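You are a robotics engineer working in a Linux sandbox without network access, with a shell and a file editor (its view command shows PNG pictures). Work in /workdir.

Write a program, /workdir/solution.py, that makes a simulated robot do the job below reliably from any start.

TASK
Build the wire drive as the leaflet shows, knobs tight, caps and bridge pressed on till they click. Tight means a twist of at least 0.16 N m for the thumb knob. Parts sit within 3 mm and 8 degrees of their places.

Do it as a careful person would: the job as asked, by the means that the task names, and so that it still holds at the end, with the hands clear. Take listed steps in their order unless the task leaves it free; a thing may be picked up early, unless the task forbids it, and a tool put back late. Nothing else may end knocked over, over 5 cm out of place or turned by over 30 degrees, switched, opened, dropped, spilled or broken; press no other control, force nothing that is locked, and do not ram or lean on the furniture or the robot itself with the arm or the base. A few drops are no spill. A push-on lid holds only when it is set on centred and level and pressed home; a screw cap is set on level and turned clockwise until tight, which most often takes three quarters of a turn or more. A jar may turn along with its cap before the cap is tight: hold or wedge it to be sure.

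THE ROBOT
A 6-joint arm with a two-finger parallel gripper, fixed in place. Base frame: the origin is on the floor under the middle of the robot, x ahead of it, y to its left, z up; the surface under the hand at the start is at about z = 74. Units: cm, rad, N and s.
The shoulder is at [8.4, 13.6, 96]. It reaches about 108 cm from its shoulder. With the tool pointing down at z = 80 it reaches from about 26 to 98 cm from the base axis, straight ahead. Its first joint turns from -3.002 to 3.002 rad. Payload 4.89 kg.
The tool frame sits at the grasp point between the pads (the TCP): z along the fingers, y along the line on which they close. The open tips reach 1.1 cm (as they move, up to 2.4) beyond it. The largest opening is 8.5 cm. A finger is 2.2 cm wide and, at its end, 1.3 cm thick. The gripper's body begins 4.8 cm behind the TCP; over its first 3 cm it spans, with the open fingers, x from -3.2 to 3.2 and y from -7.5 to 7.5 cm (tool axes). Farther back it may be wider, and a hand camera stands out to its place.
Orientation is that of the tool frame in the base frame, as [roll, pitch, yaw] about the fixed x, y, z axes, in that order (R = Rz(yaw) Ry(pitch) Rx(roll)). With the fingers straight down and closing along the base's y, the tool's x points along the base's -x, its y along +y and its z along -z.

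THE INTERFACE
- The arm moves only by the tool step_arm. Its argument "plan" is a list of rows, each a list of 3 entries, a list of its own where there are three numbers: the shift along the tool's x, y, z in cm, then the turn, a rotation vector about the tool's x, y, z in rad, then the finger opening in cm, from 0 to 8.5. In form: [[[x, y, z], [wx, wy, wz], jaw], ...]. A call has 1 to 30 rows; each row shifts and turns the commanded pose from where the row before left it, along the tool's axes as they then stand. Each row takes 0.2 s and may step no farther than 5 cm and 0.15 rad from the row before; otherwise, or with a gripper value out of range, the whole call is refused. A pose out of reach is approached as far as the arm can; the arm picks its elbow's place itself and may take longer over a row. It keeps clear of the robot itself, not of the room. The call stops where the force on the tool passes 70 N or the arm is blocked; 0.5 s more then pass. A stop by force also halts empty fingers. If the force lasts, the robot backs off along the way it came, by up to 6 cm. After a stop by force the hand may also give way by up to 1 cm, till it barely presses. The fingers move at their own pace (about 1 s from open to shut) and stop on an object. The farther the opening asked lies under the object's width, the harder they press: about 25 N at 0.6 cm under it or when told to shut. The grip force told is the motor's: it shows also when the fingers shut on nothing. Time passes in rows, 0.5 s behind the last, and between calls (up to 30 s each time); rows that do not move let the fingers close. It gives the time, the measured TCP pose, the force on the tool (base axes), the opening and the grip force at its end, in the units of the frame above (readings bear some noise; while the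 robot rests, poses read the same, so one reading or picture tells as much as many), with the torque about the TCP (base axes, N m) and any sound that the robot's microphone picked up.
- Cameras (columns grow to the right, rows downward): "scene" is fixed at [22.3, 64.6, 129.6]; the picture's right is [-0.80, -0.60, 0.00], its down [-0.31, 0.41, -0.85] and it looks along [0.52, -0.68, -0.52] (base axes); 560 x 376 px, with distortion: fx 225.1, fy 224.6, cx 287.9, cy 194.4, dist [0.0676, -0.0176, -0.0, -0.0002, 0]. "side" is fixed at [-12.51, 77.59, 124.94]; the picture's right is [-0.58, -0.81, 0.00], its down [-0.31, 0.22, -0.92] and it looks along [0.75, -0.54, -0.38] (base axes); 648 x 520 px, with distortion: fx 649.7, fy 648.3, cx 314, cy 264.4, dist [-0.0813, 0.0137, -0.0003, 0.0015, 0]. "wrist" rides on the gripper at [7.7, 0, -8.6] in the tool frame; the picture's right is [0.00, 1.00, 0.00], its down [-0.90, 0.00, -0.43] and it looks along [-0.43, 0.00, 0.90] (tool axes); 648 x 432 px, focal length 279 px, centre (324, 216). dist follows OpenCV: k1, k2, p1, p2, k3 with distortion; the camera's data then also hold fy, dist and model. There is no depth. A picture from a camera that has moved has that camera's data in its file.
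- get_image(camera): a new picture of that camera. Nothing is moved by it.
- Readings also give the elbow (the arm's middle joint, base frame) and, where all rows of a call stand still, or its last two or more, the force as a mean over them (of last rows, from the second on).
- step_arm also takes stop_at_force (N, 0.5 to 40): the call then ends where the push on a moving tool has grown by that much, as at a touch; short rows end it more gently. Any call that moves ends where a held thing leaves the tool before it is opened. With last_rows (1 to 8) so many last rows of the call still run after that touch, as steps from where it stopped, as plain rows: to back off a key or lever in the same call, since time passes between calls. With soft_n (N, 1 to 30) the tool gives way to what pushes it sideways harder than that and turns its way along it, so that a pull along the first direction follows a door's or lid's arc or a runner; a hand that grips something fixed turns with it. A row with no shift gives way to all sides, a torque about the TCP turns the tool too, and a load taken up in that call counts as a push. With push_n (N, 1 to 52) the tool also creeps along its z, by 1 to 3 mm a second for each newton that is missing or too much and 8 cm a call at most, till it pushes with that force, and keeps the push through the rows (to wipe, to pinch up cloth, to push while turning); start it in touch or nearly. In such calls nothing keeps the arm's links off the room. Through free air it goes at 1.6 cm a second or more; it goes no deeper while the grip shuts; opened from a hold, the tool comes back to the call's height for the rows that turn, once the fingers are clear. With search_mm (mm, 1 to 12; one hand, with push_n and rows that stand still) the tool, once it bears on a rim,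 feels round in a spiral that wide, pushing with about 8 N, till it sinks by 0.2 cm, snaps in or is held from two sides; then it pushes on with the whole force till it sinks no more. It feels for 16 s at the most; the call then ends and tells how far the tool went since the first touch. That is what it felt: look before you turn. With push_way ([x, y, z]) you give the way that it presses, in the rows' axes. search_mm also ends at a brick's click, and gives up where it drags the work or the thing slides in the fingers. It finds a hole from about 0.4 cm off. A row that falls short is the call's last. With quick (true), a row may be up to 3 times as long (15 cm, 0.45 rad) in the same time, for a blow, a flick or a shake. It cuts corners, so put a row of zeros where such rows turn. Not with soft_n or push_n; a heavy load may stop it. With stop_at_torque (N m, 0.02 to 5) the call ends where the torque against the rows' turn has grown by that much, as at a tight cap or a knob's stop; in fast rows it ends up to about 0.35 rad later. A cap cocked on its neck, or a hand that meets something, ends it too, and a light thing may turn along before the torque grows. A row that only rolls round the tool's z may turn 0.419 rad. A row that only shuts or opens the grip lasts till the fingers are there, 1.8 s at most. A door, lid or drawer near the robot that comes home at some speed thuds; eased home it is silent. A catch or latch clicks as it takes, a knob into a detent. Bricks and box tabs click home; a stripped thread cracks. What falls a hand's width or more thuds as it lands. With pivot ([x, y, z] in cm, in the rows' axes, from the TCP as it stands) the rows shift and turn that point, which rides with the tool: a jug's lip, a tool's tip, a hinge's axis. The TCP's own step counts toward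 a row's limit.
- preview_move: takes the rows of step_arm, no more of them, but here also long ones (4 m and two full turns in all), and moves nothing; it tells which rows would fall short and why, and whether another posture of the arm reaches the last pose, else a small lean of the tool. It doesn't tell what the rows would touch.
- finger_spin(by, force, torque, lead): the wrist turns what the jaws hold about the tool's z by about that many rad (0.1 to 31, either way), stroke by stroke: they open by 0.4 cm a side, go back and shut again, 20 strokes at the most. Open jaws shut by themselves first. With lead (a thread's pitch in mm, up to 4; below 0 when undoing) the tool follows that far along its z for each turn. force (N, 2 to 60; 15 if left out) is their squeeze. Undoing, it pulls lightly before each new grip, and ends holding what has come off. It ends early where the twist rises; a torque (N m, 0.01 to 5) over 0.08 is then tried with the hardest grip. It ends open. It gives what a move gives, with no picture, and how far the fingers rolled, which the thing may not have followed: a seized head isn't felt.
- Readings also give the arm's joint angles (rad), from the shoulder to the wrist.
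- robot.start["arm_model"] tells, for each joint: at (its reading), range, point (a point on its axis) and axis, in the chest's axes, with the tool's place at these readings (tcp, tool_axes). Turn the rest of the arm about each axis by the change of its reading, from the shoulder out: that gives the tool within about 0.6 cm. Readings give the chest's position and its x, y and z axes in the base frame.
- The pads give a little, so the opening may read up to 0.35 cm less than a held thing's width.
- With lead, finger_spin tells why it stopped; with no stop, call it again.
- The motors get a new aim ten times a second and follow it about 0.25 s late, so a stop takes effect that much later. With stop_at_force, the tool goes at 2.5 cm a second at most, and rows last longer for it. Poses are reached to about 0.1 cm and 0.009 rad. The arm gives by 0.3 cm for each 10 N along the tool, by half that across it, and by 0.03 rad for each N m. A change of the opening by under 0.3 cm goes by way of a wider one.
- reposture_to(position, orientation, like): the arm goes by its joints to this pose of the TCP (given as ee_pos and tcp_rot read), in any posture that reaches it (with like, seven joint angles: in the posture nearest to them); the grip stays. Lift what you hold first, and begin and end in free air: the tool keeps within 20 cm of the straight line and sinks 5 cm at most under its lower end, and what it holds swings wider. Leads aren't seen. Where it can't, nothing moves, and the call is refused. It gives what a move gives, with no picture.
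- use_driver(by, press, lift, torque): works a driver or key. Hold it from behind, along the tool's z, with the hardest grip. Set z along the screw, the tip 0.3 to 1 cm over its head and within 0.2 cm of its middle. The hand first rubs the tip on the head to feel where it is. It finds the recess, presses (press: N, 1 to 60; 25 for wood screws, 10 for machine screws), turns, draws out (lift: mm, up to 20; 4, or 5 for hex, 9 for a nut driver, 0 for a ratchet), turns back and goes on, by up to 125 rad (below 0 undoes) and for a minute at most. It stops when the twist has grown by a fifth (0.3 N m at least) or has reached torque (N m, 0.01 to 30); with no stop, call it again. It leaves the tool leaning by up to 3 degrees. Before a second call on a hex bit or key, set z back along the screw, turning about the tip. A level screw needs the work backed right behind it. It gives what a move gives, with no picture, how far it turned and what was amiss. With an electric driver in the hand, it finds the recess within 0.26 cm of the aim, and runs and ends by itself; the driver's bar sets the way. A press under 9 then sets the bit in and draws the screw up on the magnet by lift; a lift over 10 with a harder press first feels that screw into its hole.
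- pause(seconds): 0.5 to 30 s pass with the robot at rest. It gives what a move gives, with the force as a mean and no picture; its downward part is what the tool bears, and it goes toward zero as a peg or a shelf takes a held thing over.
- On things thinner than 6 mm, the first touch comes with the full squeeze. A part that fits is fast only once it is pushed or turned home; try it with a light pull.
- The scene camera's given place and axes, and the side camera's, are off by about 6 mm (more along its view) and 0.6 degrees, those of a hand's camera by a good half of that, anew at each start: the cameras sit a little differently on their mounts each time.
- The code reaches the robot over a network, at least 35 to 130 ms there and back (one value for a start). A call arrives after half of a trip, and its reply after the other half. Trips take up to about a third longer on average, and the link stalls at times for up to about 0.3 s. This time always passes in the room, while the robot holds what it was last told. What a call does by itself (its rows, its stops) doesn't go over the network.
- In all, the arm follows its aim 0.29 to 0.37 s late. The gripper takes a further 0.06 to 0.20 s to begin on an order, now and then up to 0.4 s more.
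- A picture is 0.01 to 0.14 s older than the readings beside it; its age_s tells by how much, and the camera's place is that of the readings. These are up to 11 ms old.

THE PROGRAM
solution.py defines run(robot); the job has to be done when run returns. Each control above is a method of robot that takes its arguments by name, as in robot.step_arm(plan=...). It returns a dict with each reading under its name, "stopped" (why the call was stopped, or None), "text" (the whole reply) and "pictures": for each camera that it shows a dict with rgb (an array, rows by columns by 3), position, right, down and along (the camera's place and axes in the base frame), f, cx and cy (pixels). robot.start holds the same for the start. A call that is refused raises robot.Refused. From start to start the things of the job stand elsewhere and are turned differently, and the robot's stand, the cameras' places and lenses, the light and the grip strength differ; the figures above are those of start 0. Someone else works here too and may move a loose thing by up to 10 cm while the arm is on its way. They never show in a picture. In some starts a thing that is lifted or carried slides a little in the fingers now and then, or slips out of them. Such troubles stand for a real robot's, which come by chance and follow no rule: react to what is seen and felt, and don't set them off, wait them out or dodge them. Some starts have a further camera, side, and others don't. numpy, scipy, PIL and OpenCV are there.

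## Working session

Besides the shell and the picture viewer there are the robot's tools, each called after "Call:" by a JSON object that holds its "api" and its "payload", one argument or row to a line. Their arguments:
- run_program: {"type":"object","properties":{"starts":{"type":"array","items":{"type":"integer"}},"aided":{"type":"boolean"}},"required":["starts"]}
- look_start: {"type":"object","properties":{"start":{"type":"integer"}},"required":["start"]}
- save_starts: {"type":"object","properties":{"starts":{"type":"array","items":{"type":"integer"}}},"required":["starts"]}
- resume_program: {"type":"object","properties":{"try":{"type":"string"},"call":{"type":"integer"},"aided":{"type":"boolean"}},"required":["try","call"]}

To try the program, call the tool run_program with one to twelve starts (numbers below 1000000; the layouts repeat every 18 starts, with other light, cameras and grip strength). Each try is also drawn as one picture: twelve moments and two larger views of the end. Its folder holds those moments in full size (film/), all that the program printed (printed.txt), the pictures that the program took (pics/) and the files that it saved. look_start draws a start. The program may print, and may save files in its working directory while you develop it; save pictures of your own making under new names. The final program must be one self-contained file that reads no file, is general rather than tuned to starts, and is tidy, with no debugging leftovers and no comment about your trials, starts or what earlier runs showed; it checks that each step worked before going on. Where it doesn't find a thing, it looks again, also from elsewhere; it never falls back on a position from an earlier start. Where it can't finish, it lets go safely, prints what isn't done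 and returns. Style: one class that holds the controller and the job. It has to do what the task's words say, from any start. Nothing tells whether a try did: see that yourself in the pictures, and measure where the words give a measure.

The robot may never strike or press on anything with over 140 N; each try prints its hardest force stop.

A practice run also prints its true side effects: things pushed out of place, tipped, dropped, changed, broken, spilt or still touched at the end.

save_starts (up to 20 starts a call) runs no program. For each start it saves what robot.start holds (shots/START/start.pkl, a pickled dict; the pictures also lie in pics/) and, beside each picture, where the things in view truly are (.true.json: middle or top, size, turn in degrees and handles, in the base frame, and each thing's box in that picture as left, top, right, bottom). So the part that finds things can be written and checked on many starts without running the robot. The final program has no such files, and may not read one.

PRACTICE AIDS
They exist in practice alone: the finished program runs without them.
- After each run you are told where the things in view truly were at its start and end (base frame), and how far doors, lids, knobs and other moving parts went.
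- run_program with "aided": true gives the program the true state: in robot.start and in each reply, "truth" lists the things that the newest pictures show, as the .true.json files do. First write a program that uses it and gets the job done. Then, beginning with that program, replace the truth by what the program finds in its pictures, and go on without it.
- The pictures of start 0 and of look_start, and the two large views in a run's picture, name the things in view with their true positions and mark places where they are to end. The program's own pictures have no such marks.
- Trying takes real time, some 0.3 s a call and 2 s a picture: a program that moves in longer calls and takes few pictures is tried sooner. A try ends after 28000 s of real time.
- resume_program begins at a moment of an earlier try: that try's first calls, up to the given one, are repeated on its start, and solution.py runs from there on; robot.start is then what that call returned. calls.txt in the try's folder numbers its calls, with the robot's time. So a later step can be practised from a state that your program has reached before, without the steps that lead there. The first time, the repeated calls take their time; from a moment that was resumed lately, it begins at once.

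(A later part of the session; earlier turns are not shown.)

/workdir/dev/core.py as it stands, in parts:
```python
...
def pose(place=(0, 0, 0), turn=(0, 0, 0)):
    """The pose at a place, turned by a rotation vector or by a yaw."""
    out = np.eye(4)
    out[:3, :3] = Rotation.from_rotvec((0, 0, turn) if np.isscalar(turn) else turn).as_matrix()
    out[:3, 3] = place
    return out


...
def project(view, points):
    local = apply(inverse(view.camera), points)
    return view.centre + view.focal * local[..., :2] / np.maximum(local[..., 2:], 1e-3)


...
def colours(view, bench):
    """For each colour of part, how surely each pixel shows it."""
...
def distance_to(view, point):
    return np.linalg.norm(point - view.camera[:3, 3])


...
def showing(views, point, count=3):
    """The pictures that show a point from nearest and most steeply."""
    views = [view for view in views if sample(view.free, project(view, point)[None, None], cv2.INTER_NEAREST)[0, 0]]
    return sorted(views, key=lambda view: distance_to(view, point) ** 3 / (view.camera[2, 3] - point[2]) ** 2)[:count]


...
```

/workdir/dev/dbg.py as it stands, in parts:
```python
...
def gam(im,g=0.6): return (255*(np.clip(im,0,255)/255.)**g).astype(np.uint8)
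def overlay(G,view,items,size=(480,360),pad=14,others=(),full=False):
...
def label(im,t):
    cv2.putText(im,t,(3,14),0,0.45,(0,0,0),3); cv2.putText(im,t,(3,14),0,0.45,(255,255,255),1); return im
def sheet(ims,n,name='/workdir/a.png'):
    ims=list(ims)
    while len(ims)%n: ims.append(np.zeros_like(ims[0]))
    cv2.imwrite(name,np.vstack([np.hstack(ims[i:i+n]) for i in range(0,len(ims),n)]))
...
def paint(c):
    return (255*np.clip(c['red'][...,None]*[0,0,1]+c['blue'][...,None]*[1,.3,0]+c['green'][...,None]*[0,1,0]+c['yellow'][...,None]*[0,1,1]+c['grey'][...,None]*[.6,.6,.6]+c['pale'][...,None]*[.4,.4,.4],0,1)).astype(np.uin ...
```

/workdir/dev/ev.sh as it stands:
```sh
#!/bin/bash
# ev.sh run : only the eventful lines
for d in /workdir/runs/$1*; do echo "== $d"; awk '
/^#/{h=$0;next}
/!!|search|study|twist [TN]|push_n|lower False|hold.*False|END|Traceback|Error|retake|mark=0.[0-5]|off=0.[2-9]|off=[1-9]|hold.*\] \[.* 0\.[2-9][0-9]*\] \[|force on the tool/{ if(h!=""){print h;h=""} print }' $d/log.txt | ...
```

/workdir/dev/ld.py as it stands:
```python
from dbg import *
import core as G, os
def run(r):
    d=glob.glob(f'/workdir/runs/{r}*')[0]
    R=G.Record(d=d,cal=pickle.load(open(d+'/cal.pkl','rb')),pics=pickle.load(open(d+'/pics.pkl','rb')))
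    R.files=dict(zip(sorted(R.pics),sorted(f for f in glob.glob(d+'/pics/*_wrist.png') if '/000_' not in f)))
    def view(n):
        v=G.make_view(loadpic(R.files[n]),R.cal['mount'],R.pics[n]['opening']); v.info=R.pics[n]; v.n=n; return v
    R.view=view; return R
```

```bash
cd /workdir; dev/ev.sh 013 150
```

```text
== /workdir/runs/013_start22
# 54 [<middle guide 0.0>] t 117.7 cpu 40
  hold 75 True [0.61 0.92] [-0.01 -0.    0.24] [-0.   -0.01  0.  ] TRUE[-0.03 -0.01 -0.01] yaw0 tilt0
# 82 [<outlet guide 11.2>] t 168.4 cpu 49
  hold 91 True [0.51 0.75] [ 0.12 -0.    0.31] [-0.    0.06  0.  ] TRUE[-0.06  0.   -0.07] yaw0 tilt3
# 103 [<drive roll -4.5>] t 202.0 cpu 50
  !! 112 insert the drive roll slipped out of the fingers [54.85  9.08 86.97] t 216.3 the held thing left the tool
# 128 [<drive roll 4.5>] t 240.9 cpu 53
  search [drive roll]
   study [pic141] + [<drive roll [55.7 -9.3 74.6] up1.0 m1.71>] - []
  !! 161 insert the drive roll slipped out of the fingers [54.81  5.31 86.33] t 319.4 the held thing left the tool
# 162 [<drive roll 4.5>] t 321.1 cpu 78
  search [drive roll]
   study [pic164] + [<drive roll [54.7 -9.8 74.6] up1.0 m1.61>] - []
# 236 [<left red arm -1.3>] t 766.5 cpu 116
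  !! 244 insert the left red arm slipped out of the fingers [58.73 14.45 86.24] t 778.4 the held thing left the tool
# 245 [<left red arm -1.3>] t 780.1 cpu 116
  search [left red arm]
   study [pic247] + [<left red arm [65.1 17.3 74.7] up1.0 m1.91>] - []
# 352 [<yellow cap 4.5>] t 942.0 cpu 131
   . 368 {'push_n': 8, 'search_mm': 3} [ 0.05 -0.    0.01] F [0.4, -0.2, 1.1] w 1.9 it sank and bears again, or is held from two sides
# 372 [<tensioner -8.6>] t 970.2 cpu 132
  study [pic374] + [<tensioner [ 55.8 -32.1  74.8] up1.0 m1.49>] - [<tensioner [ 55.8 -31.6  74.8] up1.0 m1.48>]
   . 386 {'push_n': 8, 'search_mm': 3} [0.47 0.04 0.04] F [-0.3, -0.4, 1.5] w 1.67 it sank and bears again, or is held from two sides
# 394 [<tensioner 8.6>] t 1007.5 cpu 133
END 16 t 1044.1 cpu 135
== /workdir/runs/013_start23
# 31 [<inlet guide -11.2>] t 55.8 cpu 42
   . 46 {'push_n': 8, 'search_mm': 3} [ 0.04 -0.1   0.03] F [0.9, 1.0, 0.6] w 1.21 it sank and bears again, or is held from two sides
# 73 [<outlet guide 11.2>] t 152.4 cpu 46
   . 88 {'push_n': 8, 'search_mm': 3} [0.11 0.16 0.01] F [-0.4, 0.1, 0.7] w 1.21 it sank and bears again, or is held from two sides
 seating [<outlet guide 11.2> [pic92]] {mark=0.62 off=0.32} TRUE[-0.02 -0.13  0.06] yaw-0 tilt0
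# 112 [<drive roll 4.5>] t 213.8 cpu 49
   !! 122 set_down the drive roll slipped out of the fingers [54.11 46.01 85.12] t 236.3 the held thing left the tool
# 123 [<drive roll 4.5>] t 238.0 cpu 57
  search [drive roll]
   study [pic125] + [<drive roll [47.2 32.6 74.5] up1.0 m1.69>] - []
# 197 [<left red arm -1.3>] t 663.2 cpu 68
   . 225 {'push_n': 8, 'search_mm': 3} [-0.   -0.04 -0.02] F [0.5, -0.4, 1.4] w 0.95 it sank and bears again, or is held from two sides
# 321 [<yellow cap -4.5>] t 851.5 cpu 80
   . 335 {'push_n': 8, 'search_mm': 3} [-0.08 -0.04  0.01] F [-0.9, 1.3, 1.1] w 1.88 it sank and bears again, or is held from two sides
# 339 [<yellow cap 4.5>] t 882.5 cpu 86
  study [pic354] + [<yellow cap [74.5 30.  74.7] up1.0 m1.87>] - [<yellow cap [74.  30.  74.7] up1.0 m0.00>]
# 372 [<tensioner -8.6>] t 954.5 cpu 113
 seating [<tensioner -8.6> [pic389]] {mark=0.74 off=0.39} TRUE[0.   0.01 0.11] yaw-0 tilt0
# 393 [<tensioner 8.6>] t 986.3 cpu 114
 seating [<tensioner 8.6> [pic411]] {mark=0.80 off=0.20} TRUE[ 0.1  -0.03  0.11] yaw-0 tilt0
END 16 t 1020.8 cpu 115
== /workdir/runs/013_start24
# 31 [<inlet guide -11.2>] t 56.2 cpu 40
   . 47 {'push_n': 8, 'search_mm': 3} [ 0.07 -0.11 -0.  ] F [1.6, -0.3, 0.1] w 1.21 it sank and bears again, or is held from two sides
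# 55 [<middle guide 0.0>] t 126.6 cpu 42
   . 69 {'push_n': 8, 'search_mm': 3} [ 0.03 -0.1   0.01] F [0.9, 0.4, 0.5] w 1.21 it sank and bears again, or is held from two sides
# 73 [<outlet guide 11.2>] t 159.7 cpu 45
  search [outlet guide]
   study [pic75] + [<thumb knob [96.5 24.8 75.1] up0.2 m1.31>] - []
   !! 113 search no outlet guide was found [ 68.06 -39.71 106.88] t 257.9 None
# 114 [<outlet guide 11.2>] t 275.4 cpu 102
  search [outlet guide]
   !! 144 search no outlet guide was found [ 68.   -40.13 106.56] t 330.3 None
# 145 [<outlet guide 11.2>] t 354.1 cpu 144
  search [outlet guide]
   !! 175 search no outlet guide was found [ 68.64 -40.01 107.04] t 406.9 None
END 2 t 406.9 cpu 178
== /workdir/runs/013_start25
# 67 [<middle guide 0.0>] t 144.5 cpu 41
   . 83 {'push_n': 8, 'search_mm': 3} [ 0.   -0.08  0.03] F [-0.2, 2.0, 0.8] w 1.19 it sank and bears again, or is held from two sides
# 87 [<outlet guide 11.2>] t 175.4 cpu 42
   . 103 {'push_n': 8, 'search_mm': 3} [ 0.04  0.09 -0.01] F [1.7, -0.7, 0.3] w 1.19 it sank and bears again, or is held from two sides
# 127 [<drive roll 4.5>] t 241.7 cpu 45
   !! 134 grasp the fingers did not close on the drive roll [84.07 50.3  76.69] t 255.3 None
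# 135 [<drive roll 4.5>] t 257.1 cpu 47
  study [pic137] + [<drive roll [76.1 54.2 74.5] up1.0 m1.68>] - []
# 201 [<left red arm -1.3>] t 670.7 cpu 54
    . 218 {'push_n': 4, 'pivot': [-0.7239789546026998, -3.1881551978295892, 3.796728884872735]} [-0.04 -0.06  0.01] F [-2.9, -2.7, 0.3] w 0.99  
   twist None [-0.04 -0.06  0.01]
# 323 [<yellow cap 4.5>] t 856.1 cpu 63
   . 338 {'push_n': 8, 'search_mm': 3} [-0.03  0.02  0.01] F [0.5, 0.1, 0.6] w 1.89 it sank and bears again, or is held from two sides
# 364 [<tensioner 8.6>] t 921.9 cpu 65
END 16 t 958.6 cpu 66
== /workdir/runs/013_start26
# 52 [<middle guide 0.0>] t 115.6 cpu 45
  !! 62 insert the middle guide slipped out of the fingers [ 68.29 -10.85  87.11] t 133.1 the held thing left the tool
# 63 [<middle guide 0.0>] t 134.8 cpu 46
  search [middle guide]
   study [pic69] + [<thumb knob [ 67.5 -27.8  75.1] up1.0 m1.25> <drive roll [ 15.3 -20.   74.6] up1.0 m1.32>] - [<pressure roll [34.4  8.8 74.6] up1.
   study [pic76] + [] - [<thumb knob [ 67.5 -27.8  75.1] up1.0 m1.25>]
   !! 103 search no middle guide was found [ 68.15 -40.01 106.72] t 256.4 None
# 104 [<middle guide 0.0>] t 272.8 cpu 156
  search [middle guide]
   study [pic107] + [<thumb knob [ 67.7 -27.8  75.1] up1.0 m1.30>] - []
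   !! 134 search no middle guide was found [ 68.07 -40.11 107.  ] t 327.5 None
END 1 t 327.5 cpu 196
== /workdir/runs/013_start27
# 31 [<inlet guide -11.2>] t 55.0 cpu 46
   . 44 {'push_n': 8, 'search_mm': 3} [-0.02 -0.11  0.02] F [0.6, 0.0, 0.3] w 1.18 it sank and bears again, or is held from two sides
 seating [<inlet guide -11.2> [pic48]] {mark=0.52 off=0.04} TRUE[ 0.05 -0.08  0.08] yaw0 tilt0
# 52 [<middle guide 0.0>] t 124.9 cpu 48
   . 66 {'push_n': 8, 'search_mm': 3} [-0.05 -0.14  0.  ] F [1.7, -1.3, 0.6] w 1.22 it sank and bears again, or is held from two sides
# 108 [<drive roll 4.5>] t 214.1 cpu 53
    . 122 {'push_n': 4, 'pivot': [0.04926477452120892, -0.003339116042880619, 2.579518182138898]} [ 0.06 -0.    0.92] F [-2.0, 3.2, 3.8] w 3.99  
   twist None [ 0.06 -0.    0.92]
    . 123 {'push_n': 4, 'pivot': [0.04926477452120892, -0.003339116042880619, 2.579518182138898]} [ 0.07 -0.01  0.88] F [-3.8, 2.7, 2.2] w 3.99  
   twist None [ 0.07 -0.01  0.88]
 seating [<drive roll 4.5> [pic128]] {mark=0.57 off=0.10} TRUE[0.03 0.04 0.08] yaw-4 tilt0
# 175 [<left red arm -1.3>] t 638.5 cpu 57
    . 201 {'push_n': 4, 'pivot': [-0.7611910784277427, -3.215519363744985, 3.7597125226139525]} [ 0.03 -0.06  0.5 ] F [-4.1, -5.4, 2.8] w 1.0  
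   twist None [ 0.03 -0.06  0.5 ]
    . 202 {'push_n': 4, 'pivot': [-0.7611910784277427, -3.215519363744985, 3.7597125226139525]} [-0.02  0.15  0.16] F [-0.4, -3.1, 0.8] w 1.0  
   twist None [-0.02  0.15  0.16]
# 233 [<green bridge 0.0>] t 748.4 cpu 65
  !! 233 fetch the green bridge lies where the fingers cannot take it [70.27 13.03 87.73] t 748.4 None
# 234 [<green bridge 0.0>] t 752.6 cpu 67
  !! 234 fetch the green bridge lies where the fingers cannot take it [70.39 12.99 91.67] t 752.6 None
# 235 [<green bridge 0.0>] t 756.4 cpu 69
  !! 235 fetch the green bridge lies where the fingers cannot take it [70.39 13.16 95.7 ] t 756.4 None
END 9 t 756.4 cpu 71
== /workdir/runs/013_start28
# 82 [<outlet guide 11.2>] t 166.0 cpu 48
  search [outlet guide]
   !! 122 search no outlet guide was found [ 68.17 -39.83 106.96] t 245.0 None
# 123 [<outlet guide 11.2>] t 267.2 cpu 93
  search [outlet guide]
   !! 153 search no outlet guide was found [ 68.25 -39.78 106.97] t 320.5 None
# 154 [<outlet guide 11.2>] t 338.0 cpu 128
  search [outlet guide]
   !! 184 search no outlet guide was found [ 68.32 -39.75 106.9 ] t 384.0 None
END 2 t 384.0 cpu 154
== /workdir/runs/013_start29
# 50 [<middle guide 0.0>] t 111.1 cpu 39
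   . 62 {'push_n': 8, 'search_mm': 3} [ 0.03 -0.11  0.01] F [0.1, 0.7, 0.6] w 1.17 it sank and bears again, or is held from two sides
# 105 [<drive roll 4.5>] t 197.0 cpu 44
    . 128 {'push_n': 4, 'pivot': [0.036598283366954476, 0.004459393727742622, 2.5751556554473467]} [0.03 0.03 0.89] F [-4.7, -2.1, 3.1] w 4.0  
   twist None [0.03 0.03 0.89]
    . 129 {'push_n': 4, 'pivot': [0.036598283366954476, 0.004459393727742622, 2.5751556554473467]} [0.04 0.03 0.9 ] F [-4.8, -2.6, 3.5] w 4.0  
   twist None [0.04 0.03 0.9 ]
  lower False [-0.04  0.08  0.34]
  hold 132 False [0.29 0.3 ] [-0.  0.  0.] [ 0.  0. -0.] TRUE[-0.02  0.04 -0.74] yaw-1 tilt1
  !! 132 insert the drive roll did not go onto its seat [64.86 10.49 83.44] t 250.0 None
# 212 [<left red arm -1.3>] t 679.5 cpu 61
   !! 218 grasp the fingers did not close on the left red arm [45.29 25.39 77.75] t 691.1 None
# 219 [<left red arm -1.3>] t 692.6 cpu 62
  search [left red arm]
   study [pic223] + [<left red arm [46.2 14.5 74.7] up1.0 m1.85>] - []
# 353 [<tensioner -8.6>] t 902.6 cpu 85
   . 370 {'push_n': 8, 'search_mm': 3} [0.27 0.07 0.04] F [-0.5, 0.9, -0.2] w 1.69 it sank and bears again, or is held from two sides
# 378 [<tensioner 8.6>] t 943.3 cpu 87
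  !! 448 fetch no good hold was found on the tensioner [40.63 23.85 79.49] t 1071.5 None
# 449 [<tensioner 8.6>] t 1073.2 cpu 116
  !! 519 fetch no good hold was found on the tensioner [40.68 24.12 79.65] t 1198.6 None
# 520 [<tensioner 8.6>] t 1200.3 cpu 147
  !! 591 fetch no good hold was found on the tensioner [40.69 24.24 79.59] t 1326.0 None
END 15 t 1326.0 cpu 176
```

```bash
cd /workdir/dev; cat > u2.py <<'E'
from ld import *
def strip(r,p,ns=None,span=11,cnt=10,S=150):
    R=run(r); ims=[]; p=np.array(p)
    for n in ns or R.pics:
        v=R.view(n); px=G.project(v,p)
        if not G.showing([v],p) or G.distance_to(v,p)>48: continue
        c=G.colours(v,R.cal['tone'])
        k=S/(span*279/G.distance_to(v,p)); M=np.array([[-k,0,S/2+k*px[0]],[0,-k,S/2+k*px[1]]])
        w=lambda im:cv2.warpAffine(np.ascontiguousarray(im),M,(S,S),flags=cv2.INTER_LINEAR)
        ims.append(np.vstack([label(w(gam(v.image,0.8)[:,:,::-1]),str(n)),w(paint(c))]))
        if len(ims)==cnt: break
    while len(ims)<cnt: ims.append(np.zeros_like(ims[0]))
    return np.hstack(ims)
if __name__=='__main__':
  cv2.imwrite('/workdir/a.png',np.vstack([strip('013_start24',(69.3,-27.5,75.3)),strip('013_start28',(62.3,-38.3,75.3)),strip('013_start26',(67.6,-28.1,74.6),[n for n in run('013_start26').pics if n>62]),strip('013_start27',(74.5,20.4,74.8),span=18)]))
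E
python u2.py
```

```text
(no output)
```

View /workdir/a.png

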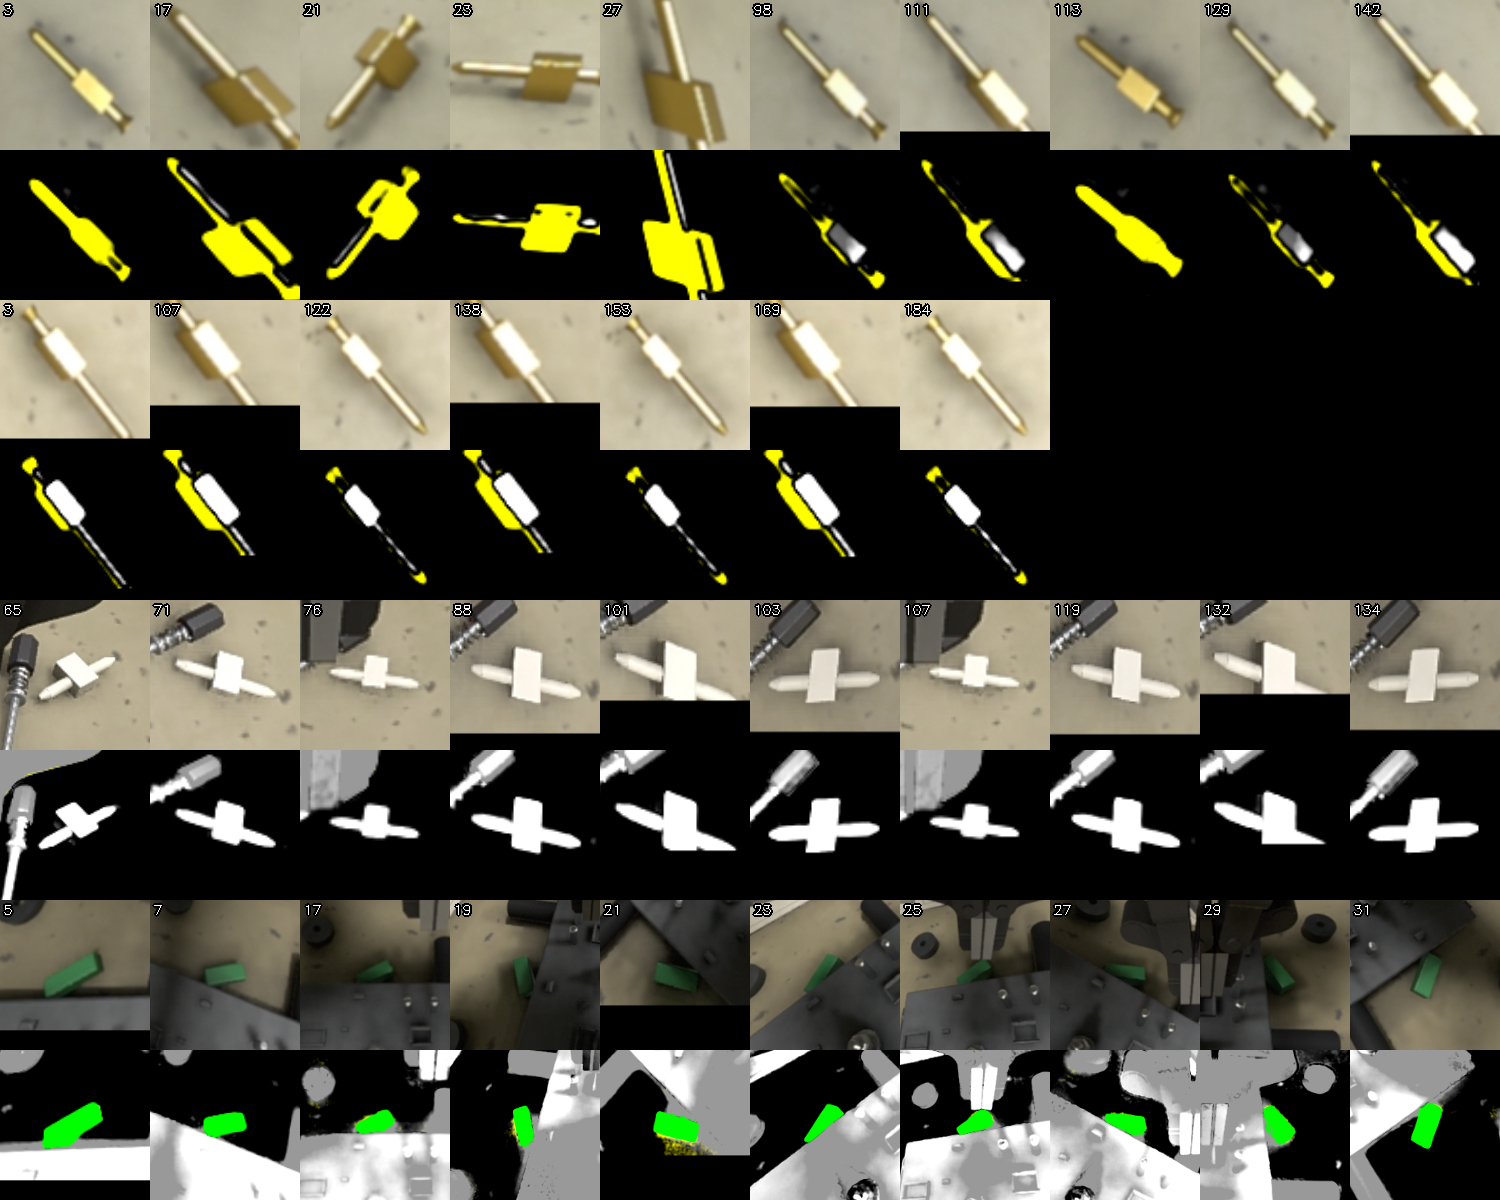

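```bash
cd /workdir/dev; grep -h 'grasp.*\(tensioner\|drive roll\)' ../runs/013*/log.txt | cut -c1-30,95-200 | awk '{print}' | sed 's/lean//' | grep -v 'yaw-\?[01] ' ; grep -h 'grasp.*tensioner' ../runs/01[23]*/log.txt | sed 's/.*TRUE//' | tr '\n' ' '; sed -n '/^# 105/,/^# 133/p' ../runs/013_start29/log.txt | cut -c1-170 | head -12; cat > u9.py <<'E'
from hold import *
import re
ims=[]
for r,ns in (('013_start22',(374,376)),('013_start29',(355,357,400,402)),('013_start23',(374,376))):
    R=run(r)
    for n in ns:
        n=min(R.pics,key=lambda k:abs(k-n)); v=R.view(n); T=[t for t in v.info['truth'] if t['name']=='tensioner']
        t=min(T,key=lambda t:np.linalg.norm(np.array(t['centre'])-v.hand[:3,3])); k=G.TENSIONER
        f=G.pose(t['centre'],float(np.radians(t['yaw']+90)))@G.pose(-(k.corners.min(0)+k.corners.max(0))/2)
        ims.append(label(overlay(G,v,[(k,f)],size=(400,480),pad=10),f'{r} {n}'))
sheet(ims,4)
E
python u9.py
```

```text
  grasp t 202.3 <drive roll [6 0.0 w 3.99 24.2 TRUE[ 0.02 -0.03 -0.06] yaw2 tilt0
  grasp t 258.0 <drive roll [4 0.0 w 3.99 25.8 TRUE[ 0.05  0.04 -0.06] yaw2 tilt180
   !! 134 grasp the fingers di
  grasp t 233.6 <drive roll [8 0.0 w 4.0 22.1 TRUE[ 0.    0.01 -0.08] yaw-2 tilt0
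[-0.1   0.09 -0.08] yaw-0 tilt0 [-0.22 -0.02 -0.04] yaw-0 tilt0 [-0.12  0.1  -0.08] yaw0 tilt0 [ 0.34 -0.05 -0.02] yaw0 tilt0 [-0.07  0.01 -0.02] yaw-0 tilt0 [ 0.49 -0.03 -0.05] yaw0 tilt0 [-0.08  0.06 -0.05] yaw-0 tilt0 [-0.13 -0.06 -0.08] yaw-0 tilt0 [-0.15 -0.03 -0.08] yaw-0 tilt0 [-0.14  0.03 -0.1 ] yaw-0 tilt0 [-0.1  0.  -0.1] yaw0 tilt0 [ 0.36  0.02 -0.1 ] yaw-0 tilt0 [ 0.08  0.09 -0.1 ] yaw-0 tilt0 [ 0.01  0.05 -0.1 ] yaw0 tilt0 [ 0.03  0.01 -0.1 ] yaw0 tilt0 [ 0.04  0.08 -0.1 ] yaw-0 tilt0 [ 0.03  0.08 -0.1 ] yaw-0 tilt0 [ 0.01  0.11 -0.1 ] yaw-0 tilt0 [ 0.01 -0.02 -0.1 ] yaw-0 tilt0 [ 0.01  0.11 -0.1 ] yaw0 tilt0 [-0.03  0.04 -0.1 ] yaw0 tilt0 [-0.    0.08 -0.1 ] yaw-0 tilt0 [ 0.02  0.   -0.1 ] yaw1 tilt0 [-0.    0.07 -0.1 ] yaw1 tilt0 [-0.03  0.02 -0.1 ] yaw0 tilt0 [-0.    0.07 -0.1 ] yaw0 tilt0 [-0.02 -0.02 -0.1 ] yaw1 tilt0 [-0.01  0.06 -0.1 ] yaw0 tilt0 [ 0.06  0.01 -0.1 ] yaw-0 tilt0 [ 0.04  0.02 -0.1 ] yaw0 tilt0 # 105 [<drive roll 4.5>] t 197.0 cpu 44
  grasp t 215.3 <drive roll [74.9 21.  74.5] up1.0 m1.68> {opening=5.34 mark=2.55 width=3.94} lean 0.0 w 3.93 21.1 TRUE[-0.04  0.02 -0.08] yaw-1 tilt0
  set_down [[0. 0. 0.]]
   . 114 step_arm {'stop_at_force': 3} [-9.61 15.32 -4.  ] F [-0.2, -0.2, 0.0] w 3.93 touch 
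  grasp t 233.6 <drive roll [80.  20.1 74.5] up1.0 m1.66> {opening=5.34 mark=2.35 width=3.94} lean 0.0 w 4.0 22.1 TRUE[ 0.    0.01 -0.08] yaw-2 tilt0
  hold 125 True [0.92 0.92] [0. 0. 0.] [-0.  0. -0.] TRUE[ 0.01  0.03 -0.03] yaw-1 tilt0
   . 127 step_arm {'stop_at_force': 8} [0.04 0.07 0.91] F [-3.2, -0.1, 1.2] w 4.0 touch 
    . 128 step_arm {'push_n': 4, 'pivot': [0.036598283366954476, 0.004459393727742622, 2.5751556554473467]} [0.03 0.03 0.89] F [-4.7, -2.1, 3.1] w 4.0  
   twist None [0.03 0.03 0.89]
    . 129 step_arm {'push_n': 4, 'pivot': [0.036598283366954476, 0.004459393727742622, 2.5751556554473467]} [0.04 0.03 0.9 ] F [-4.8, -2.6, 3.5] w 4.0  
   twist None [0.04 0.03 0.9 ]
   . 130 step_arm {'stop_at_force': 12} [-0.04  0.08  0.34] F [-0.9, 0.2, -1.0] w 4.0 touch 
```

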